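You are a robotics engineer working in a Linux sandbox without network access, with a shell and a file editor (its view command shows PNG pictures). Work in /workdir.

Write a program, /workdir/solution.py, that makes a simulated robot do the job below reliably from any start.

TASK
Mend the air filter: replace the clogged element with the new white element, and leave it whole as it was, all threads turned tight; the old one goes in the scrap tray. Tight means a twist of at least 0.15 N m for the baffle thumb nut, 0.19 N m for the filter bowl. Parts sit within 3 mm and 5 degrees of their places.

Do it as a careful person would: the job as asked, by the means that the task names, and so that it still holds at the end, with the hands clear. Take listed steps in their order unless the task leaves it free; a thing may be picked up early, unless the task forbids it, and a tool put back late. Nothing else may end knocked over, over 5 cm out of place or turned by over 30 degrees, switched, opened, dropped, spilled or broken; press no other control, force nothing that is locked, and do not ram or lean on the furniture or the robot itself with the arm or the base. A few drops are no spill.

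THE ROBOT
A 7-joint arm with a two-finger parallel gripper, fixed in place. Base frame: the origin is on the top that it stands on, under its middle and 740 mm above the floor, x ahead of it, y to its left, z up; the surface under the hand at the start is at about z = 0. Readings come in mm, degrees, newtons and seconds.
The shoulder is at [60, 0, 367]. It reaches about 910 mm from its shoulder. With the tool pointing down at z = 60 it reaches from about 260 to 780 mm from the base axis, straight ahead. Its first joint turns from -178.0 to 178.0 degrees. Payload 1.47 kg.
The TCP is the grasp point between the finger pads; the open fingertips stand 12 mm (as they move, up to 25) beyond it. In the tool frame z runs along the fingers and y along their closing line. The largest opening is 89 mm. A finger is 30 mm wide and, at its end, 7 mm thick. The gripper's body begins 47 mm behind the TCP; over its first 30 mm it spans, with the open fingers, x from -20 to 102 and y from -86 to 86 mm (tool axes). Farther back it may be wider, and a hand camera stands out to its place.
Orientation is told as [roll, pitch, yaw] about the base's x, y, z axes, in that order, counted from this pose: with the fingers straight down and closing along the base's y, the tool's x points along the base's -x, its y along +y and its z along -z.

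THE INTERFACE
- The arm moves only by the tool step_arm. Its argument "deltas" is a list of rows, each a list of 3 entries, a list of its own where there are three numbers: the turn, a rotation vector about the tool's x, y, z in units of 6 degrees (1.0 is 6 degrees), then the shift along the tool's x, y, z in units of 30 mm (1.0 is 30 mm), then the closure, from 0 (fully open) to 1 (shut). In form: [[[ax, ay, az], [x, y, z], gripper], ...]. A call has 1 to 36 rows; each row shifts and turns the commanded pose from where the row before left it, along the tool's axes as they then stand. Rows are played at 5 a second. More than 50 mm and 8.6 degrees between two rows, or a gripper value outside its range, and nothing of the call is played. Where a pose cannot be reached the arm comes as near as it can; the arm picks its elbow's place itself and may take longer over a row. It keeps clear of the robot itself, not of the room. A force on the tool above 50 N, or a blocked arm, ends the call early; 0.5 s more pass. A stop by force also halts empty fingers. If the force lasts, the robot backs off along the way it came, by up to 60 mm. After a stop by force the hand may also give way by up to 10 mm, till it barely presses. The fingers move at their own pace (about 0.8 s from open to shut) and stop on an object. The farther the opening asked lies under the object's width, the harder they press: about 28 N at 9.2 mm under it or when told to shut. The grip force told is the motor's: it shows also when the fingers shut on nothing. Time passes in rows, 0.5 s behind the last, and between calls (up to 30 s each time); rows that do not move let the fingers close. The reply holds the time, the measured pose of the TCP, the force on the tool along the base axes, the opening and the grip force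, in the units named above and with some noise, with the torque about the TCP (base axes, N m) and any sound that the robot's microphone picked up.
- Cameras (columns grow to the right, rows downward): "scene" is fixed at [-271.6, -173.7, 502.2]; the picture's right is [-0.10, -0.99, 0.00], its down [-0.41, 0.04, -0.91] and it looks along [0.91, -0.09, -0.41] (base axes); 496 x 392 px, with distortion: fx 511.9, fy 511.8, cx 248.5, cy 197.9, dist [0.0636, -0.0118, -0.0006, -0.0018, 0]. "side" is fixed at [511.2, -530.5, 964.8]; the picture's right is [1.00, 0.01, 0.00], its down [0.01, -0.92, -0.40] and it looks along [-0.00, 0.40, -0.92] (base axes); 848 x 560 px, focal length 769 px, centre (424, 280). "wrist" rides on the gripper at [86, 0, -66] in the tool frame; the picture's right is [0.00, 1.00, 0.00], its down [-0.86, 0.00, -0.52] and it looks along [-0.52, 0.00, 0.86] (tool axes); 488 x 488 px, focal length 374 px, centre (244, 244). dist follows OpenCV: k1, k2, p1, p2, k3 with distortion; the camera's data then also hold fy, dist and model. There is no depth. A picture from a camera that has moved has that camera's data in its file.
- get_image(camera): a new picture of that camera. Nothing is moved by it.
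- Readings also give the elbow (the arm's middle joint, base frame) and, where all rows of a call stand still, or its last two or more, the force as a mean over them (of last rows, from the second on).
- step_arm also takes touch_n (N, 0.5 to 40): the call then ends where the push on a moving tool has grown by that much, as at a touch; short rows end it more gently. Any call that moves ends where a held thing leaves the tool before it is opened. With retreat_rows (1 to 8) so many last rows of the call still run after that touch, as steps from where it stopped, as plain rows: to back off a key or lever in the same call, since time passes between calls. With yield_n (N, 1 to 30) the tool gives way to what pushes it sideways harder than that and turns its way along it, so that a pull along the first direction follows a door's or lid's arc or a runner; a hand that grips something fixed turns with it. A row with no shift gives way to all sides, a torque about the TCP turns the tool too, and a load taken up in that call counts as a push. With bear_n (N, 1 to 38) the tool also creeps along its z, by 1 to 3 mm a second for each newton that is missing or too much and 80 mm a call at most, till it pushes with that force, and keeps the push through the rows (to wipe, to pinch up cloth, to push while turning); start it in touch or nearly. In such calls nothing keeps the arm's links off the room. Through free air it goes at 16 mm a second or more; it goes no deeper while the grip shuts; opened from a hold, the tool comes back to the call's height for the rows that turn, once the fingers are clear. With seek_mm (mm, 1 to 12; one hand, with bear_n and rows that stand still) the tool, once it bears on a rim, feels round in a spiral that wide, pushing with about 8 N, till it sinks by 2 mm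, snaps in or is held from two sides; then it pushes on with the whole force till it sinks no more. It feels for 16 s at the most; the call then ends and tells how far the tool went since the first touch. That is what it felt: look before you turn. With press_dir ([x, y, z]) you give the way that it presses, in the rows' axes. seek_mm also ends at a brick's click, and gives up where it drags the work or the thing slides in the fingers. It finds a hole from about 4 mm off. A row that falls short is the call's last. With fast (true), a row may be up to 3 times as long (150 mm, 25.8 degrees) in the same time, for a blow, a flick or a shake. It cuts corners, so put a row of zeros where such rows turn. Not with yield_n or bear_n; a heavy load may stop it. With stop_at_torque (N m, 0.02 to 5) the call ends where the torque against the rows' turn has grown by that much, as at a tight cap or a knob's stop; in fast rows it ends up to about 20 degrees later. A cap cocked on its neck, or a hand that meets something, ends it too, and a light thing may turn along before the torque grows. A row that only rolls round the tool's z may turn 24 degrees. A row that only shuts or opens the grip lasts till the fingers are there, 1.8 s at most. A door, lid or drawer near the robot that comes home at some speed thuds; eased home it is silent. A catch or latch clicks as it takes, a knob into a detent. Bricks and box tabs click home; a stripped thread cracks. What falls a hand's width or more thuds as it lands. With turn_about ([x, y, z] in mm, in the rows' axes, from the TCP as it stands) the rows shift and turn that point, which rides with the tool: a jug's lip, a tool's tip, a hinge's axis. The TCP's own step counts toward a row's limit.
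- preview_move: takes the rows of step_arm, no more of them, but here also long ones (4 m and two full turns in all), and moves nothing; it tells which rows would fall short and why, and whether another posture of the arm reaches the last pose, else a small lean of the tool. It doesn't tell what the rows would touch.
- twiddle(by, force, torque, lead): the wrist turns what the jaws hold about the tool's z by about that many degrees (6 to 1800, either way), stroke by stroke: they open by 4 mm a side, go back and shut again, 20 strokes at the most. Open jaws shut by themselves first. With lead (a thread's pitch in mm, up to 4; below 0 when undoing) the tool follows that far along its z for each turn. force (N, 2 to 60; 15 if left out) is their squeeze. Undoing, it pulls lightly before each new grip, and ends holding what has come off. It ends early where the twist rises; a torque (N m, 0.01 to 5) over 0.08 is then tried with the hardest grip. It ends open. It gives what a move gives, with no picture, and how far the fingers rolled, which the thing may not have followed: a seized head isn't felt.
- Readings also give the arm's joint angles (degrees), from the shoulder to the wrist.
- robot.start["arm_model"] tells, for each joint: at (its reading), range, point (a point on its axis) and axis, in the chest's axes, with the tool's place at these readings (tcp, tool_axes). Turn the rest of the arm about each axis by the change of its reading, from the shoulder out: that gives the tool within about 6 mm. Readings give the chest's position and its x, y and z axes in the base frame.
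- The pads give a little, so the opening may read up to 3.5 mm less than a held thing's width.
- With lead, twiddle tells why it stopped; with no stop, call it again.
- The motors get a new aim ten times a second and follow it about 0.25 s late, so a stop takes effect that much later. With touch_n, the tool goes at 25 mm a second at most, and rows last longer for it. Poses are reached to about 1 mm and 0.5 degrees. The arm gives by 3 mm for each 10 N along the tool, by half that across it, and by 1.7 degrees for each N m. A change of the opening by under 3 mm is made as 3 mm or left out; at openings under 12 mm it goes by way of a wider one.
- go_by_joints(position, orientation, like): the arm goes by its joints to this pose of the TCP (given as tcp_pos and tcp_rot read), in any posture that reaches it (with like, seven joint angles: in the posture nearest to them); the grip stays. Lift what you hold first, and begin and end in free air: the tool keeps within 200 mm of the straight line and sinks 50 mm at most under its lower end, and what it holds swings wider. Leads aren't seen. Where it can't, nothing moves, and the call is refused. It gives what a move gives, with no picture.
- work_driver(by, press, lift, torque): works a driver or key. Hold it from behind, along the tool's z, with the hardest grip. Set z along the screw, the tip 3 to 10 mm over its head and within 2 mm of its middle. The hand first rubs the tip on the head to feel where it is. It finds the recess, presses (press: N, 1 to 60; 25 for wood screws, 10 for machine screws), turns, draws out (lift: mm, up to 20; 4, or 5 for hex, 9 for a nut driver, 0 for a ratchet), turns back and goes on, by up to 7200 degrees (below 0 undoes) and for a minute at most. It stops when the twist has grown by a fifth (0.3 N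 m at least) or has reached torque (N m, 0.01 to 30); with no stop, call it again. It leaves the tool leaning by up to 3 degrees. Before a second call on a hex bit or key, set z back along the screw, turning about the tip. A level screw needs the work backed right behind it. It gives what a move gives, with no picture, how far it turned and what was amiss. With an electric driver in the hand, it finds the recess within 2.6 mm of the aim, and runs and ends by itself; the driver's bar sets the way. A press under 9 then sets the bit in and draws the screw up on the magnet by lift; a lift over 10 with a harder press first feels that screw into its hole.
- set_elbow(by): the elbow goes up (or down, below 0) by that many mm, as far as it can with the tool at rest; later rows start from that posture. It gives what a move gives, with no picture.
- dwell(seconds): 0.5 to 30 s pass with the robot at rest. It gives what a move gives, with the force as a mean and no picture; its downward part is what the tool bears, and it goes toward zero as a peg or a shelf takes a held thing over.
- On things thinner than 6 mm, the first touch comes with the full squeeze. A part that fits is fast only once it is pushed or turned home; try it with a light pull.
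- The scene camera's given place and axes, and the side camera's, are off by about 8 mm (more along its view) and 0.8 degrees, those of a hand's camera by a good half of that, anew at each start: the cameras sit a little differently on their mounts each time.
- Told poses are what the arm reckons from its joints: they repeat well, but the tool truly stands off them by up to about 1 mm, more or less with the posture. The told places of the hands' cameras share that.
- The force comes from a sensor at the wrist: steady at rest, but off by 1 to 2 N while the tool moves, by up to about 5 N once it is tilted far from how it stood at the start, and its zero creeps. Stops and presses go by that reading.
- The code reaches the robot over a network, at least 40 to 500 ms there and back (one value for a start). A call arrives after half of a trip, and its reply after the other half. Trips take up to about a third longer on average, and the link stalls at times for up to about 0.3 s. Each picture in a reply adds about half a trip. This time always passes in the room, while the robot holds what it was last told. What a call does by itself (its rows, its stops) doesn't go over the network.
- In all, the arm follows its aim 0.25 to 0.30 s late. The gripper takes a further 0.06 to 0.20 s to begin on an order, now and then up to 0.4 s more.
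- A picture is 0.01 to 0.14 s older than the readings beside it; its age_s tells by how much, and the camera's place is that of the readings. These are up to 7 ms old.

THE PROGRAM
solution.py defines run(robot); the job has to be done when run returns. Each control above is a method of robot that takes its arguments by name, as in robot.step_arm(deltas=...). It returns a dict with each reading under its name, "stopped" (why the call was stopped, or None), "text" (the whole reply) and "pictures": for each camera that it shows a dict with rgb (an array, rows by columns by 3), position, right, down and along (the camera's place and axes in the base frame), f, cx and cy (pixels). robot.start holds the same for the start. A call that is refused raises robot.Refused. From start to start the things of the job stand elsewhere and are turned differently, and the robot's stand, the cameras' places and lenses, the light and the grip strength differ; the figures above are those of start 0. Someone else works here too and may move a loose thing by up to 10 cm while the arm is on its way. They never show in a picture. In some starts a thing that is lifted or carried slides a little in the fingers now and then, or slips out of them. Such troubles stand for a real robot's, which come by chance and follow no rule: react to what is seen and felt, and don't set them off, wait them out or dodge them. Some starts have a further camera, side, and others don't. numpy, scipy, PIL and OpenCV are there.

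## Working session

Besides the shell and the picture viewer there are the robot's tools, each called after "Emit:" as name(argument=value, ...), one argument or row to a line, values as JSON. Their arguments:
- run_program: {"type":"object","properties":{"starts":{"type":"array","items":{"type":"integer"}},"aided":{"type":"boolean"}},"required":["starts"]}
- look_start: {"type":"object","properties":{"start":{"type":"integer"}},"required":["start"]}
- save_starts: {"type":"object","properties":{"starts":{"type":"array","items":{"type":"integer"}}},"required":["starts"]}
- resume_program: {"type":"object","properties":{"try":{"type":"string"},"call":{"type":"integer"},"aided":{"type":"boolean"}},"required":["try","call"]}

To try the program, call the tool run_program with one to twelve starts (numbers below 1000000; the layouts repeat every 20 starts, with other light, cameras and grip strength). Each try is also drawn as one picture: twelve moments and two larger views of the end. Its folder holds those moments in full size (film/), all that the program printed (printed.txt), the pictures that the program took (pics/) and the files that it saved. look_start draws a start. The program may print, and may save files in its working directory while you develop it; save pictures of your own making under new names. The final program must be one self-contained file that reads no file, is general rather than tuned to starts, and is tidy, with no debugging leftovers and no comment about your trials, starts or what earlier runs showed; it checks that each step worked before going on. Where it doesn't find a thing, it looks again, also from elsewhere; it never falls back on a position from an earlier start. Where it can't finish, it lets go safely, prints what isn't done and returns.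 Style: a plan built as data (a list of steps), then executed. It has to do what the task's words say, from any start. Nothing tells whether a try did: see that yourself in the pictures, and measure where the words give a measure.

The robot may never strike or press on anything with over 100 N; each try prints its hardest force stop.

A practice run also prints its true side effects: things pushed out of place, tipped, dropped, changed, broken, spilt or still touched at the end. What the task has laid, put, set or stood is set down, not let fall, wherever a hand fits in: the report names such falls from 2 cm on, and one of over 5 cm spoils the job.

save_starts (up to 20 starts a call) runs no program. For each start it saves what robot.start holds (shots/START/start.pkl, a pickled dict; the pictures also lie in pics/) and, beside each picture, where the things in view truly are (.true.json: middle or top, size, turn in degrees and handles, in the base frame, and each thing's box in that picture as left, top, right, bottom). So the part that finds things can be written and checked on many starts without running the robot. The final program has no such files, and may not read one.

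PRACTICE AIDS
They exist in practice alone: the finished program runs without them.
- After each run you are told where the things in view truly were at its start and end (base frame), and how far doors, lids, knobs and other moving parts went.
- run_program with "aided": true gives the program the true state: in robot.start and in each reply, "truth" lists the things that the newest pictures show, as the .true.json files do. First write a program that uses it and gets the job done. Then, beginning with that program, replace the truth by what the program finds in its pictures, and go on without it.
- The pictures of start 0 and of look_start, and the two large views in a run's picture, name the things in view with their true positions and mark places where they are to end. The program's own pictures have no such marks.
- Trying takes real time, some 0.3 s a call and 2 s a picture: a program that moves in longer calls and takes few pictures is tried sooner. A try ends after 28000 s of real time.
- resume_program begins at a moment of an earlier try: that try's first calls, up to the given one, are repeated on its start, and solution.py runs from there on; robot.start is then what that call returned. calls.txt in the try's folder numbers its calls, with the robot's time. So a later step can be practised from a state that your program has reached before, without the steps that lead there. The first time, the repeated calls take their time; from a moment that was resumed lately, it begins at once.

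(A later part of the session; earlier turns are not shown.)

```bash
cd /workdir; cat dev/p4_job.py; cat dev/hooks.py dev/drops.py dev/build.sh
```

```text
# ---------------------------------------------------------------- the job

OVERHEAD = 400.0        # TCP height at which the hand clears everything, with room to spare
SURVEY_HEIGHT = 340.0
SEARCH_HEIGHT = 200.0
WRIST_LIMIT = WRIST_SWING + 20
LYING = 45.0            # a part that is tilted by more than this lies rather than leans
GOOD_FIT = 0.65


def clearances(points, solids):
    """For each point, about how far it is outside the nearest of some convex solids."""
    planes = [ConvexHull(solid).equations for solid in solids]
    return np.min([(points @ p[:, :3].T + p[:, 3]).max(-1) for p in planes], axis=0)


def within_reach(point, z):
    """The nearest place at height z to which the tool gets, pointing down."""
    out = at_height(point - SHOULDER, 0)
    farthest = 70 + np.sqrt(632 ** 2 - (z - 97) ** 2)
    distance = np.linalg.norm(out)
    return at_height(SHOULDER + out * np.clip(distance, 225, farthest) / distance, z)


class Job:
    """What is known of the bench, and the steps of the plan."""

    def __init__(self, robot):
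        self.robot = robot
        self.arm = Arm(robot)
        self.mount = np.zeros(6)
        self.overview = []
        self.filter = self.tray = self.leaflet = None
        self.places = {}        # where the parts that are not held were last seen
        self.held = None
        self.in_hand = None     # pose of the held part in the tool's frame
        self.lost_at = None

    # ---- looking

    def look(self, hide_held=True):
        view = View(self.robot.get_image(camera="wrist")["pictures"]["wrist"], self.mount)
        tool = self.arm.measured.pose
        for solid in finger_solids(self.arm.width):
            view.hide(tool(solid), 3 if self.filter else 15)
        if self.held and hide_held:
            view.hide(self.held_pose()(self.held.body), 8)
        return view

    def look_around(self, point, z):
        """Three pictures from over a point, each facing another way."""
        side = 1 if self.arm.aim.wrist > 0 else -1
        views = []
        for wrist in (side * WRIST_SWING, 0, -side * WRIST_SWING):
            self.travel(Aim.at(within_reach(point, z), wrist))
            views.append(self.look())
        return views

    def on_filter(self, z):
        return Pose(at_height(self.filter.origin, z))

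    def is_on_filter(self, pose):
        return apart(pose.origin, self.filter.origin) < 12 and pose.tilt < 20

    def ground(self, point):
        """Height of the surface under a point."""
        for pose, half, z in ((self.filter, (70, 45), PLATE_TOP), (self.tray, (50, 40), TRAY_FLOOR)):
            if pose and np.all(np.abs(pose.inverse()(point)[:2]) < half):
                return z
        return 0.0

    def spot(self, views, part):
        """The pose of a part in these pictures, or None. A fallen part takes several pictures."""
        last = self.places.get(part)
        if last:
            if self.is_on_filter(last):
                found = settle(views, part, last, PLUMB)
            else:
                found = settle(views, part, slide(views, part.outlines, last, 9, 3).pose)
            if found.score > GOOD_FIT:
                return found.pose
        others = [pose(other.body) for other, pose in self.places.items() if other is not part]
        ignored = [self.filter(HEAD), *others] + ([self.leaflet(LEAFLET)] if self.leaflet else [])

        def loose(tilts):
            return [found for found in find_part(views, part, tilts, self.ground, ignored)
                    if clearances(found.pose(part.mark * UP), [self.filter(PORTS), *ignored]) > 0]

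        fits = loose([0])
        if best(fits).score < 0.85 and len(views) > 1:
            fits += loose(part.rests)
            fits.append(find_height(views, part, self.on_filter(0), np.arange(part.seat, part.mouth + 4, 3), 6, FREE))
        return best(fits).pose if best(fits).score > GOOD_FIT else None

    def search(self, part):
        """Look for a part from high up, in ever more places."""
        centre = self.filter.origin
        stations = [(centre, SURVEY_HEIGHT)] + [(p, SURVEY_HEIGHT) for p in self.filter(lathe((190, 0), sides=4))]
        if self.lost_at is not None:
            stations.insert(0, (self.lost_at, SEARCH_HEIGHT))
        for point, z in stations:
            pose = self.spot(self.look_around(point, z), part)
            if pose and pose.tilt > 5 and (z > SEARCH_HEIGHT or apart(pose.origin, point) > 60):
                pose = self.spot(self.look_around(pose(part.mark * UP), SEARCH_HEIGHT), part)
            if pose:
                return pose
        raise Mishap(f"the {part.name} is nowhere to be seen")

    def find(self, part):
        """Bring the open hand over a part, and return its pose as seen from there."""
        for _ in range(4):
            if part not in self.places:
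                self.arm.open_to(FULL_OPENING)
                self.places[part] = self.search(part)
            expected = self.places[part]
            grasp = self.grasp(part, expected)
            self.travel(Aim(within_reach(grasp.point, max(grasp.point[2] + 70, 110)), grasp.yaw))
            pose = self.spot([self.look()], part)
            self.lost_at = self.places.pop(part).origin
            if pose:
                self.places[part] = pose
                if apart(pose.origin, expected.origin) < 20:
                    return pose
        raise Mishap(f"the {part.name} does not show clearly")

    def locate_tray(self):
        """See the tray from above, going by where it was or else by a search; returns the picture."""
        for station in [self.filter.origin, *self.filter(lathe((190, 0), sides=4))]:
            for _ in range(3):
                if not self.tray:
                    break
                expected = self.tray.origin
                self.travel(self.roomiest(within_reach(expected, TRAY_FLOOR + OLD.grip), OLD).raised(150))
                view = self.look()
                self.tray = find_tray([view])
                if self.tray and apart(self.tray.origin, expected) < 25:
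                    return view
            self.tray = find_tray(self.look_around(station, SURVEY_HEIGHT))
        raise Mishap("the scrap tray is nowhere to be seen")

    def held_pose(self):
        return self.arm.measured.pose @ self.in_hand

    def foot_height(self):
        return self.held.lowest(self.held_pose())

    def measure_held(self):
        """See how far the held part has slid along the fingers; tells whether it still sits straight."""
        found = find_height([self.look(hide_held=False)], self.held, self.held_pose(), np.arange(-self.sag, 8, 2))
        if found.score > 0.45:
            self.in_hand = self.arm.measured.pose.inverse() @ found.pose
        return found.score > 0.45

    # ---- moving among the things

    @property
    def sag(self):
        """How far the held part can slide down before it is out of the fingers."""
        return 0.6 * self.held.grip

    def obstacles(self, but=None):
        solids = [self.filter(solid) for solid in (PLATE, HEAD, PORTS, lathe((5, 58), (5, STUD_TOP), sides=6))]
        solids += [pose(part.body[::4]) for part, pose in self.places.items() if part is not but]
        solids += [self.tray(wall) for wall in TRAY_WALLS if self.tray]
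        return solids + ([self.leaflet(LEAFLET)] if self.leaflet else [])

    def room(self, aims, opening, but=None):
        """For each aim, the hand's clearance as a share of what is comfortable, up to 1."""
        hand = np.vstack([*finger_solids(opening), HAND_BODY])
        wanted = np.where(hand[:, 2] > -22, 10.0, 30.0)
        points = np.array([aim.pose(hand) for aim in aims])
        return np.minimum(clearances(points, self.obstacles(but)) / wanted, 1).min(1)

    def roomiest(self, point, part):
        """The upright aim at a point that leaves the hand most room."""
        wrists = np.arange(-WRIST_LIMIT, WRIST_LIMIT + 1, 10)
        aims = [Aim.at(point, wrist) for wrist in wrists]
        return aims[np.argmax(self.room(aims, part.width + 20, but=part) - (wrists / 400) ** 2)]

    def grasp(self, part, pose):
        """The upright aim at which the fingers shut across a part, with the camera toward its top."""
        if pose.tilt < LYING:
            point = pose((part.grip - 15) * UP) + 15 * UP
        else:
            point = at_height(pose((part.side_grip - 9) * UP), part.lowest(pose) + 28)
        if not 8 < pose.tilt < 160:
            return self.roomiest(point, part)
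        wrist = (bearing(point - SHOULDER) - bearing(pose.axes[:, 2]) + 180) % 360 - 180
        return Aim.at(point, wrist if abs(wrist) <= WRIST_LIMIT else wrist - np.copysign(180, wrist))

    def free_spots(self):
        """Places on the bare mat, the roomiest first."""
        steps = np.arange(-300, 301, 15)
        spots = self.filter(grid(steps, steps, [0]))
        spots = spots[[330 < apart(spot, SHOULDER) < 640 for spot in spots]]
        room = clearances(spots + 5 * UP, self.obstacles())
        for pose in self.places.values():
            room = np.minimum(room, np.linalg.norm((spots - pose.origin)[:, :2], axis=1) - 60)
        for radius in range(75, 0, -15):
            ring = spots[:, None] + lathe((radius, 0), sides=20)
            bare = np.any([view.read("is mat", ring) > 0.5 for view in self.overview], 0)
            room = np.where(bare.all(1), room, np.minimum(room, radius))
        merit = np.minimum(room, 85) - 0.08 * np.linalg.norm(spots - self.filter.origin, axis=1)
        return spots[np.argsort(-merit)][:np.sum(room > 30)]

    def first_free(self, aims):
        """The first of these aims under which the mat is seen to be bare."""
        taken = []
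        for aim in aims:
            if all(apart(aim.point, other) > 50 for other in taken):
                self.travel(aim.with_height(self.held.grip + 120))
                patch = at_height(aim.point, 0) + lathe((12, 0), (25, 0), (36, 0))
                if not np.sum(self.look().read("is mat", patch) < 0.5) > 6:
                    return aim
                taken.append(aim.point)
        raise Mishap(f"there is no free place for the {self.held.name}")

    def travel(self, goal):
        """Go to an aim over everything that stands between."""
        here = self.arm.aim
        speed = 120 if self.held else 200
        if apart(here.point, goal.point) > 20 or np.abs(here.angles - goal.angles).max() > 15:
            top = max([STUD_TOP] + [pose(part.body)[:, 2].max() for part, pose in self.places.items()])
            height = top + (self.held.grip + self.sag if self.held else fingertip(self.arm.width) + 20)
            height = max(height, min(here.point[2], SURVEY_HEIGHT), goal.point[2])
            while self.filter and height < SURVEY_HEIGHT and self.room(
                    [here.toward(goal, s).with_height(height) for s in np.linspace(0, 1, 15)],
                    self.arm.width).min() < 0.6:
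                height += 30
            corners = [Aim(within_reach(aim.point, height), aim.yaw, aim.pitch)
                       for aim in (here, goal) if height - aim.point[2] > 3]
            self.arm.move(*corners, goal, speed=speed)
        else:
            self.arm.move(goal, speed=speed)
        self.check_hold()

    def holding_aim(self, foot, yaw):
        """The aim at which the held part rests on a point: upright, unless it was taken lying."""
        axis = self.in_hand.axes[:, 2]
        lean = np.degrees(np.arctan2(axis[0], -axis[2]))
        aim = Aim(np.zeros(3), yaw, lean if 1 < abs(lean) < LYING else 0)
        pose = aim.pose @ self.in_hand
        return Aim(foot - at_height(pose(self.held.mark * UP), self.held.lowest(pose)), yaw, aim.pitch)

    # ---- handling

    def grip(self, part, pose):
        """Shut the fingers on a part that has this pose."""
        self.arm.open_to(0)
        widest = part.width if pose.tilt < 8 else part.girth
        if not part.width - 4 < self.arm.width < widest + 3:
            raise Mishap(f"the fingers shut to {self.arm.width} mm, which is not the {part.name}")
        self.places.pop(part, None)
        self.held, self.in_hand = part, self.arm.measured.pose.inverse() @ pose
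        self.in_hand.origin[1] = 0

    def check_hold(self):
        if self.held and self.arm.width < self.held.width - 6:
            raise Mishap(f"the {self.held.name} slipped out of the fingers")

    def release(self, play=20):
        self.places[self.held], self.held = self.held_pose(), None
        self.arm.open_to(self.arm.width + play)

    def straddle(self, part, aim, width):
        """Lower the fingers round a part, open for a thing of this width."""
        self.arm.open_to(width + 20)
        top = self.places[part](part.body)[:, 2].max()
        self.travel(aim.with_height(top + 35))
        if self.arm.feel(aim, 5) and self.arm.aim.point[2] > aim.point[2] + 6:
            raise Mishap(f"the fingers met something beside the {part.name}")
        self.arm.trim()

    def grip_on_filter(self, part, wrist):
        seen = self.places[part]
        pose = self.on_filter(max(seen.origin[2], part.seat))
        aside = apart(seen(part.grip * UP), pose.origin)
        self.straddle(part, Aim.at(pose(part.grip * UP), wrist), part.width + 2 * aside)
        self.grip(part, pose)
        if aside > 2.5:
            self.wind_back(part, pose.origin[2], wrist - np.copysign(90, wrist))

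    def wind_back(self, part, foot, wrist):
        """Let go of a part on the filter and take it again with the wrist wound anew."""
        self.release(12 if abs(wrist) == WRIST_SWING else 20)
        aim = Aim.at(self.on_filter(foot + part.grip).origin, wrist)
        self.arm.move(Aim(aim.point, self.arm.aim.yaw), aim)
        self.grip(part, self.on_filter(foot))

    def take_off(self, part):
        """Take a part off the filter, undoing its thread if it has one."""
        arm = self.arm
        self.grip_on_filter(part, WRIST_SWING if part.thread else 0)
        foot, free = self.foot_height(), part.seat + part.thread
        for _ in range(MOST_STROKES):
            if foot > free - 0.1:
                aim = arm.aim
                if not arm.feel(aim.raised(9), 7, speed=10):
                    return self.lift()
                self.check_hold()
                arm.turn(aim)
            if arm.aim.wrist < WRIST_SWING - 10:
                self.wind_back(part, foot, WRIST_SWING)
            foot = min(foot + part.pitch * STROKE, max(foot, free + 1))
            arm.turn(Aim.at(self.on_filter(foot + part.grip).origin, -WRIST_SWING))
        raise Mishap(f"the {part.name} does not come off")

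    def pick_up(self, part):
        """Take a loose part as it stands or lies."""
        pose = self.places[part]
        self.straddle(part, self.grasp(part, pose), part.width if pose.tilt < 8 else part.girth)
        found = settle([self.look()], part, pose)
        if found.score < 0.4:
            raise Mishap(f"the {part.name} is no longer between the fingers")
        shift = at_height(found.pose(part.mark * UP) - pose(part.mark * UP), 0)
< truncated lines 318-374 >
...ck, back.with_height(160), Aim(at_height(low.point, SEARCH_HEIGHT), aim.yaw), speed=80)

    # ---- the steps of the plan

    def survey(self):
        """Find the filter, set the hand camera right on it, and find the rest."""
        arm = self.arm
        if arm.width < FULL_OPENING - 3:
            arm.open_to(FULL_OPENING)
        arm.move(Aim(within_reach(arm.aim.point, max(OVERHEAD, arm.aim.point[2])), arm.aim.yaw))
        stations = filter_candidates([View(p) for p in self.robot.start["pictures"].values()])[:2]
        stations += [rotation(yaw=yaw) @ (500, 0, 0) for yaw in (0, -45, 45, -90, 90)]
        for station in stations:
            arm.unfold(Aim.at(within_reach(station, OVERHEAD), 60))
            self.overview = self.look_around(station, SURVEY_HEIGHT)
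            rough = find_filter(self.overview)
            if rough:
                break
        else:
            raise Mishap("the filter is nowhere to be seen")
        arm.move(Aim.at(within_reach(rough.origin, SURVEY_HEIGHT), arm.aim.wrist))
        close = self.look_around(rough.origin, BOWL.seat + BOWL.height + 35)
        seated, mount, share = calibrate(self.overview + close, rough, (8, 4, 2, 1, 1))
        if share < 0.5:
            raise Mishap("the filter does not show clearly")
        self.mount = mount
        self.filter = Pose(at_height(seated.origin, 0), seated.axes)
        self.places = {part: self.on_filter(part.seat) for part in (BOWL, NUT, OLD)}
        self.leaflet = find_leaflet(self.overview + close, seated.origin)
        self.tray = find_tray(self.overview)
        self.places[NEW] = self.spot(self.overview, NEW) or self.search(NEW)

    def take(self, part):
        """Get a part into the fingers from wherever it is; upright, unless it is scrap."""
        for _ in range(6):
            if self.held is part:
                if part is OLD or self.held_pose().tilt < LYING:
                    return
                self.stand_up(part)
            if self.is_on_filter(self.find(part)):
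                self.take_off(part)
            else:
                self.pick_up(part)
        raise Mishap(f"the {part.name} does not stay upright")

    def park(self, part):
        self.take(part)
        self.set_down(self.first_free(self.roomiest(spot + part.grip * UP, part) for spot in self.free_spots()))
        if self.find(part).tilt > LYING:
            raise Mishap(f"the {part.name} fell over")

    def is_scrapped(self, part):
        if self.held is part or self.ground((self.places.get(part) or self.find(part)).origin) != TRAY_FLOOR:
            return False
        pose = self.spot([self.locate_tray()], part) or self.find(part)
        return self.ground(pose(part.mark * UP)) == TRAY_FLOOR and part.lowest(pose) < TRAY_FLOOR + 5

    def scrap(self, part):
        if self.is_scrapped(part):
            return
        self.take(part)
        self.locate_tray()
        self.set_down(self.roomiest(within_reach(self.tray.origin, TRAY_FLOOR + part.grip), part))
        if not self.is_scrapped(part):
            raise Mishap(f"the {part.name} is not in the tray")

    def put_on(self, part):
        """Set a part on the filter, down to its seat or to the start of its thread."""
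        arm, home = self.arm, part.seat + part.thread
        if self.held is not part:
            pose = self.places.get(part) or self.find(part)
            if self.is_on_filter(pose) and pose.tilt < 3 and self.sits_at(part, home):
                return
        self.take(part)
        if self.held_pose().tilt > 4:
            self.park(part)
            self.take(part)
        yaw = Aim.at(self.filter.origin, -WRIST_SWING if part.thread else 0).yaw
        self.travel(self.holding_aim(self.on_filter(self.stack_top() + self.sag).origin, yaw))
        for feeling in ({}, {"seek_mm": 4}, {"seek_mm": 6}, None) if self.measure_held() else ():
            arm.feel(arm.aim.raised(home - 6 - self.foot_height()), 4, speed=10 if part is NUT else 20)
            self.check_hold()
            if self.foot_height() > home + 2:
                self.measure_held()
            if self.foot_height() < home + 2.5:
                self.release()
                if not self.sits_at(part, home):
                    raise Mishap(f"the {part.name} does not sit in its place")
                return
            if feeling is not None:
                arm.press(8, **feeling)
        self.lift()
        self.park(part)
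        raise Mishap(f"the {part.name} did not go on as it was held")

    def screw_tight(self, part):
        arm = self.arm
        if self.held or not self.is_on_filter(self.places.get(part) or self.find(part)):
            self.put_on(part)
        self.grip_on_filter(part, -WRIST_SWING)
        lead, foot = part.pitch * STROKE, self.foot_height()
        for _ in range(MOST_STROKES):
            if arm.play([Aim.at(arm.aim.point - lead * UP, WRIST_SWING)], stop_at_torque=0.1, bear_n=4):
                break
            foot = max(foot - lead, part.seat)
            self.wind_back(part, foot, -WRIST_SWING)
        else:
            raise Mishap(f"the {part.name} does not take its thread")
        # A torque stop lets the wrist spring back, so the last of it goes in plain small turns.
        self.wind_back(part, part.seat, -40)
        twists = [0.0]
        while len(twists) < 25 and np.mean(twists[-2:]) < 1.45 * part.tight:
            arm.turn(Aim(arm.aim.point, arm.aim.yaw - 4), turn_speed=20)
            twists.append(arm.twist)
        if sorted(twists)[-2] < 1.1 * part.tight:
            raise Mishap(f"the {part.name} took only {max(twists)} N m")
        self.release()
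        if not self.sits_at(part, part.seat):
            raise Mishap(f"the {part.name} is not screwed home")
        print(f"The {part.name} is tight at {max(twists)} N m.")

    def sits_at(self, part, z):
        """Look whether a part is on the filter's axis and down at this height."""
        self.travel(Aim(self.on_filter(z + part.height + 35).origin, self.arm.aim.yaw))
        found = find_height([self.look()], part, self.on_filter(0), np.arange(part.seat, part.mouth + 4, 2))
        self.lost_at = self.places.pop(part).origin
        if found.score > 0.5:
            self.places[part] = found.pose
        return found.score > 0.5 and found.pose.origin[2] < z + 2.5

    def withdraw(self):
        self.arm.open_to(FULL_OPENING)
        self.travel(Aim.at(within_reach(self.filter.origin, SURVEY_HEIGHT)))

    # ---- after a mishap

    def regroup(self):
        """Take stock of what is in the fingers, and raise the hand."""
        arm = self.arm
        arm.reading = self.robot.dwell(seconds=1.0)
        if self.held and arm.width < self.held.width - 6:
            self.held, self.lost_at = None, arm.aim.point
        elif self.held and self.is_on_filter(self.held_pose()) and self.foot_height() < self.held.mouth:
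            self.release()
        if not self.held and arm.closure > 0.95:
            arm.open_to(arm.width + 15)
        if arm.aim.point[2] < SEARCH_HEIGHT - 20:
            arm.feel(Aim(within_reach(arm.aim.point, SEARCH_HEIGHT), arm.aim.yaw, arm.aim.pitch), 15)
        arm.move(Aim(arm.aim.point, arm.aim.yaw))

    def give_up(self):
        """Put down whatever is held and get the hand clear."""
        if self.held:
            self.set_down(self.first_free(self.roomiest(spot, self.held) for spot in self.free_spots()))
        self.arm.move(Aim(within_reach(self.arm.aim.point, SURVEY_HEIGHT), self.arm.aim.yaw))


PLAN = [
    ("find the filter and the parts", Job.survey),
    ("unscrew the filter bowl", Job.take, BOWL),
    ("set the filter bowl aside", Job.park, BOWL),
    ("unscrew the thumb nut", Job.take, NUT),
    ("set the thumb nut aside", Job.park, NUT),
    ("put the clogged element in the scrap tray", Job.scrap, OLD),
    ("put the white element on the stud", Job.put_on, NEW),
    ("put the thumb nut on the stud", Job.put_on, NUT),
    ("screw the thumb nut tight", Job.screw_tight, NUT),
    ("put the filter bowl on", Job.put_on, BOWL),
    ("screw the filter bowl tight", Job.screw_tight, BOWL),
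    ("see that the clogged element is still in the tray", Job.scrap, OLD),
    ("take the hand away", Job.withdraw),
]
TRIES_PER_STEP = 5


def attempt(job, action, *arguments):
    """Carry out one step, trying again after a mishap; tells whether it worked."""
    for number in range(TRIES_PER_STEP):
        try:
            if number:
                job.regroup()
            action(job, *arguments)
            return True
        except (Mishap, job.robot.Refused) as trouble:
            print(f"Trouble: {trouble}.")
    return False


def run(robot):
    job = Job(robot)
    for index, (_, *step) in enumerate(PLAN):
        if not attempt(job, *step):
            attempt(job, Job.regroup)
            attempt(job, Job.give_up)
            print("Not done: " + "; ".join(title for title, *_ in PLAN[index:]) + ".")
            return
    print("Done: the filter has its new element and is screwed tight.")


# ======== development hooks (not in the final program)
import sys as _sys, pickle as _pickle, traceback as _tb, time as _time
_LOG = []; _META = []; _S = {'job': None, 'truth': {}, 'n': 0, 't': 0}
_print = print
def _log(*a): _LOG.append(f"[{_S['n']} {_S['t']:.0f}s] " + ' '.join(str(x) for x in a))
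def print(*a): _log('PRINT', *a); _print(f"[{_S['n']}]", *[str(x)[:130] for x in a])
def _r(v, k=1): return [round(float(x), k) for x in v]
def _tr(part):
    t = _S['truth'].get(part.name)
    return t and (t['centre'], t['foot_top_z'][0], t['tilt'])
def _stack(): return '>'.join(f.name for f in _tb.extract_stack() if f.name in vars(Job) or f.name in ('feel', 'press', 'open_to'))
class _Robot:
    def __init__(s, r): s.r = r; s.start = r.start; s.Refused = r.Refused
    def __getattr__(s, name):
        def call(**kw):
            o = getattr(s.r, name)(**kw); _S['n'] += 1; _S['t'] = o.get('time_s', _S['t'])
            _S['truth'].update({t['name']: t for t in o.get('truth') or [] if 'centre' in t})
            j = _S['job']
            if name == 'get_image':
                _META.append(dict(n=_S['n'], tag=_stack(), tool=(j.arm.measured.pose.origin, j.arm.measured.pose.axes), width=j.arm.width, cam=kw['camera'],
                                  held=j.held and j.held.name, in_hand=j.held and (j.in_hand.origin, j.in_hand.axes), truth=dict(_S['truth']),
                                  pic={k: v for k, v in o['pictures'][kw['camera']].items() if k != 'rgb'}))
                _log('PIC', len(_META) - 1, _stack())
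            elif name == 'preview_move':
                _log('preview', o['text'][:200].replace('\n', ' | '))
            else:
                ex = [l[:150] for l in o['text'].split('\n') if not l.startswith(('chest', 'elbow', 'truth', 'joint', 'time_s', 'tcp_', 'contact_', 'wrist_', 'grasp_', 'width', 'mean f'))]
                _log('call', _stack(), o['tcp_pos'], o['tcp_rot'], 'F', o['contact_force'], 'Tz', o['wrist_torque'][2], 'w', o['width'], o['grasp_force'], 'J', _r(o['joint angles'], 0), *ex, _tr(j.held) if j.held else '')
            return o
        return call
def _wrap(owner, name, after):
    f = owner[name] if isinstance(owner, dict) else getattr(owner, name)
    def g(*a, **k):
        r = f(*a, **k); after(r, *a); return r
    owner.__setitem__(name, g) if isinstance(owner, dict) else setattr(owner, name, g)
def _p(pose, part=None): return pose and (_r(pose.origin), round(pose.tilt, 1), round(bearing(pose.axes[:, 2 if pose.tilt > 20 else 0]))) + ((_r(pose(part.height / 2 * UP)),) if part and pose.tilt > 3 else ())
_wrap(globals(), 'settle', lambda r, v, part, *a: _log('settle', part.name, _p(r[0], part), round(r[1], 2), 'true', _tr(part)))
_wrap(globals(), 'calibrate', lambda r, *a: _log('SEE calib', _p(r[0]), _r(r[1], 2), round(r[2], 2), 'true', _tr(BOWL)))
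_wrap(globals(), 'find_leaflet', lambda r, *a: _log('SEE leaflet', _p(r)))
_wrap(globals(), 'find_tray', lambda r, *a: _log('SEE tray', _p(r), 'true', _S['truth'].get('scrap tray', {}).get('centre')))
_wrap(Job, 'spot', lambda r, j, v, part, *a: _log('SEE spot', part.name, _p(r, part), 'true', _tr(part)))
_wrap(Job, 'measure_held', lambda r, j: _log('SEE held', j.held.name, r, _r(j.in_hand.origin), _r(j.in_hand.axes[:, 2], 3), _p(j.arm.measured.pose @ j.in_hand, j.held), 'true', _tr(j.held)))
_wrap(Job, '__init__', lambda r, j, *a: _S.update(job=j))
_run = run
def run(robot):
    t0 = _time.time()
    try:
        _run(_Robot(robot))
    except Exception:
        _print(_tb.format_exc()[-700:]); _log(_tb.format_exc())
    finally:
        j = _S['job']; un = lambda p: p and (p.origin, p.axes)
        _log('real', _time.time() - t0, 'cpu', _time.process_time())
        open('log.txt', 'w').write('\n'.join(_LOG))
        _pickle.dump(dict(meta=_META, mount=j.mount, filter=un(j.filter), tray=un(j.tray), leaflet=un(j.leaflet)), open('meta.pkl', 'wb'))

# ---- dev: injected drops
_DROP = dict(p=0.45, done=set(), rng=None)
_plain = _Robot.__getattr__
def _dropping(s, name):
    call = _plain(s, name)
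    if name != 'step_arm': return call
    def step(**kw):
        j = _S['job']; st = _stack()
        if _DROP['rng'] is None: _DROP['rng'] = np.random.default_rng(int(np.asarray(s.start['pictures']['wrist']['rgb']).sum()))
        rng = _DROP['rng']
        if j and j.held and st.endswith(('travel', 'lift>feel')) and 'stand_up' not in st and len(kw['deltas']) > 7:
            key = (j.held.name, st.startswith('put_on'))
            if key not in _DROP['done'] and rng.random() < (0.2 if 'lift' in st else 0.8):
                _DROP['done'].add(key)
                k = int(rng.integers(2, len(kw['deltas'])))
                c = 1 - (j.arm.width + 8) / FULL_OPENING
                rows = [[a, b, g if i < k else c] for i, (a, b, g) in enumerate(kw['deltas'][:k + 3])]
                call(deltas=rows); s.r.dwell(seconds=1.0)
                o = dict(call(deltas=[[[0, 0, 0], [0, 0, 0], 1]])); s.r.dwell(seconds=2.0); _S['n'] += 2
                for cam in s.start['pictures']:
                    if cam != 'wrist':
                        _S['truth'].update({t['name']: t for t in s.r.get_image(camera=cam).get('truth') or [] if 'centre' in t}); _S['n'] += 1
                t = _tr(j.held); _log('DROP', j.held.name, st, 'from', _r(j.filter.inverse()(o['tcp_pos']), 0), 'to', t and (_r(j.filter.inverse()(t[0]), 0), t[1:]))
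                o['stopped'] = 'DROP ' + j.held.name; return o
        return call(**kw)
    return step
_Robot.__getattr__ = _dropping
def print(*a): _log('PRINT', *a); ('one' in a[0][:8]) and _print(a[0][:60])
#!/bin/bash
cd /workdir; cat dev/p1_world.py dev/p2_vision.py dev/p3_arm.py dev/p4_job.py > solution.py; cp solution.py dev/sol.py
[ "$1" = dev ] && cat dev/hooks.py >> solution.py
[ -n "$2" ] && cat $2 >> solution.py
python3 -c "import ast;ast.parse(open('solution.py').read())"; wc -l dev/sol.py
```

```bash
cd /workdir; sed -n 305,380p dev/p4_job.py; cat dev/lg.sh dev/ld.py dev/ed.py; ls runs | tail -30; nproc
```

```text
                self.wind_back(part, foot, WRIST_SWING)
            foot = min(foot + part.pitch * STROKE, max(foot, free + 1))
            arm.turn(Aim.at(self.on_filter(foot + part.grip).origin, -WRIST_SWING))
        raise Mishap(f"the {part.name} does not come off")

    def pick_up(self, part):
        """Take a loose part as it stands or lies."""
        pose = self.places[part]
        self.straddle(part, self.grasp(part, pose), part.width if pose.tilt < 8 else part.girth)
        found = settle([self.look()], part, pose)
        if found.score < 0.4:
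            raise Mishap(f"the {part.name} is no longer between the fingers")
        shift = at_height(found.pose(part.mark * UP) - pose(part.mark * UP), 0)
        if np.linalg.norm(shift) > 1.2:
            self.arm.move(Aim(self.arm.aim.point + shift, self.arm.aim.yaw))
        self.grip(part, found.pose)
        self.lift()

    def lift(self):
        """Draw the held part straight up until it is free."""
        rise = self.stack_top() + 14 - self.foot_height() if self.is_on_filter(self.held_pose()) else 12
        caught = self.arm.feel(self.arm.aim.raised(rise), 15)
        self.check_hold()
        if caught:
            raise Mishap(f"the {self.held.name} does not come free")

    def stack_top(self):
        """Height of what the held part has to pass on the filter's axis."""
        return NUT.seat + NUT.height if self.held is BOWL else STUD_TOP

    def set_down(self, aim):
        """Set the held part on the surface under an aim, and let go of it."""
        part, foot = self.held, at_height(aim.point, self.ground(aim.point))
        self.travel(self.holding_aim(foot + (self.sag + 3) * UP, aim.yaw))
        if self.measure_held():
            self.arm.move(self.holding_aim(foot + 12 * UP, aim.yaw), speed=50)
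        self.arm.feel(self.arm.aim.raised(foot[2] - 8 - self.foot_height()), 3, speed=10)
        self.check_hold()
        if self.foot_height() > foot[2] + 7 and self.measure_held() and self.foot_height() > foot[2] + 7:
            raise Mishap(f"the {part.name} met something above the surface")
        self.release()
        pose = self.places[part]
        self.places[part] = (Pose(at_height(pose.origin, foot[2])) if pose.tilt < LYING
                             else pose.moved((foot[2] - part.lowest(pose)) * UP))

    def stand_up(self, part):
        """Lay a fallen part down in the open, and give it a quarter turn toward upright."""
        arm = self.arm
        spots = self.free_spots()[:250]
        aims = [Aim.at(at_height(spot, 31), wrist) for spot in spots for wrist in range(-60, 61, 30)]
        room = np.min([self.room([Aim(aim.pose((part.side_grip - part.mark, 0, 0)), aim.yaw, pitch) for aim in aims],
                                 part.girth + 20) for pitch in (-30, 0, 60)], axis=0)
        strain = [(aim.wrist / 200) ** 2 + max(0, 480 - apart(aim.point, SHOULDER)) / 200 for aim in aims]
        aim = self.first_free([aims[i] for i in np.argsort(strain - room + np.linspace(0, 0.2, len(aims)))])
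        if self.in_hand.axes[0, 2] < -0.5:
            # It is held the wrong way round, and is laid so that it can be taken the right way.
            return self.set_down(Aim.at(aim.point, np.copysign(WRIST_SWING, aim.wrist)))
        self.set_down(aim)
        lying = self.places[part]
        low = Aim(at_height(lying.origin + part.side_grip * aim.pose.axes[:, 0], 31), aim.yaw, -30)
        arm.move(low, speed=50, turn_speed=25)
        self.grip(part, lying)
        high = low.with_height(part.side_grip + 30)
        swung = Aim(high.point, aim.yaw, 60)
        arm.move(high, swung, speed=50, turn_speed=25)
        arm.feel(swung.with_height(28), 3, speed=10)
        self.release()
        self.lost_at = self.places.pop(part).origin
        back = Aim(arm.aim.pose((0, 0, -55)), aim.yaw, 60)
        arm.move(back, back.with_height(160), Aim(at_height(low.point, SEARCH_HEIGHT), aim.yaw), speed=80)

    # ---- the steps of the plan

    def survey(self):
        """Find the filter, set the hand camera right on it, and find the rest."""
        arm = self.arm
#!/bin/bash
# lg.sh RUN from to
awk -v a=$2 -v b=$3 '{n=substr($1,2)+0} n>=a&&n<=b' /workdir/runs/$1/log.txt | sed -E 's/ J \[[^]]*\]//; s/, /,/g; s/\.0([],])/\1/g; s/ call / /' | cut -c1-${4:-230}
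import pickle,glob,time,sys
sys.path.insert(0,'/workdir/dev')
from sol import *
from PIL import Image
PARTS={p.name:p for p in (BOWL,NUT,OLD,NEW)}
class Run:
    def __init__(s,name):
        s.name=name; d=pickle.load(open(f'/workdir/runs/{name}/meta.pkl','rb')); s.meta=d['meta']; s.mount=d['mount']
        s.filter,s.tray,s.leaflet=[d[k] and Pose(*d[k]) for k in('filter','tray','leaflet')]
        s.files=[f for f in sorted(glob.glob(f'/workdir/runs/{name}/pics/*_wrist.png'),key=lambda f:int(f.split('/')[-1].split('_')[0])) if not f.split('/')[-1].startswith('000_')]
    def view(s,i,mount=None):
        m=s.meta[i]; v=View(dict(m['pic'],rgb=np.array(Image.open(s.files[i]).convert('RGB'))),s.mount if mount is None else mount)
        v.raw=np.array(Image.open(s.files[i]).convert('RGB')); v.tool=Pose(*m['tool']); v.m=m
        for so in finger_solids(m['width']): v.hide(v.tool(so),3)
        v.in_hand=m['in_hand'] and Pose(*m['in_hand']); v.held=m['held'] and PARTS[m['held']]
        return v
    def idx(s,tag): return [i for i,m in enumerate(s.meta) if tag in m['tag']]
def draw(v,items=(),scale=1,crop=None,label=None,mask=False):
    im=v.raw.astype(np.float32)
    if mask: im=im+40*(1-v.clear[...,None])*[1,0,0]
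    im=cv2.resize(np.clip(im,0,255).astype(np.uint8),None,fx=scale,fy=scale,interpolation=cv2.INTER_CUBIC if scale>1 else cv2.INTER_AREA)
    for outlines,pose,col in items:
        for _,o,pts,n in contours([v],outlines,pose):
            for p in (v.project(pose(pts))+0.5)*scale-0.5: cv2.circle(im,(int(round(p[0])),int(round(p[1]))),1 if scale>1.4 else 0,col,-1)
    if crop: im=im[int(crop[1]*scale):int(crop[3]*scale),int(crop[0]*scale):int(crop[2]*scale)].copy()
    if label: cv2.putText(im,label,(3,12),0,0.42,(255,255,0),1)
    return im
def sheet(ims,n,name='m'):
    h=max(i.shape[0] for i in ims); w=max(i.shape[1] for i in ims)
    ims=[np.pad(i,((0,h-i.shape[0]),(0,w-i.shape[1]),(0,0))) for i in ims]
    while len(ims)%n: ims.append(ims[0]*0)
    Image.fromarray(np.vstack([np.hstack(ims[i:i+n]) for i in range(0,len(ims),n)])).save(f'/workdir/pics/{name}.png')
def sub(f,*pairs):
    p='/workdir/dev/'+f; s=open(p).read()
    for a,b in zip(pairs[::2],pairs[1::2]):
        assert s.count(a)==1,(s.count(a),a[:80]); s=s.replace(a,b)
    open(p,'w').write(s)
def fn(f,name,text):
    """replace a def (top level or method) by text"""
    import ast
    p='/workdir/dev/'+f; s=open(p).read(); L=s.split('\n')
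    ns=[n for n in ast.walk(ast.parse(s)) if isinstance(n,ast.FunctionDef) and n.name==name]; assert len(ns)==1,(name,len(ns))
    n=ns[0]; a=min([n.lineno]+[d.lineno for d in n.decorator_list])-1; b=n.end_lineno
    t=text.strip('\n').split('\n') if text.strip() else []
    if not t:
        while b<len(L)-1 and not L[b].strip(): b+=1
    open(p,'w').write('\n'.join(L[:a]+t+L[b:]))
010_start1
010_start2
011_start10
011_start3
011_start4
011_start5
011_start6
011_start7
011_start8
011_start9
012_start11
012_start12
012_start13
012_start14
012_start15
012_start16
012_start17
012_start18
012_start19
012_start20
012_start21
012_start22
013_start23
013_start24
013_start25
013_start26
013_start27
013_start28
013_start29
013_start30
2
```

```bash
cd /workdir; dev/build.sh dev
```

```text
1277 dev/sol.py
```

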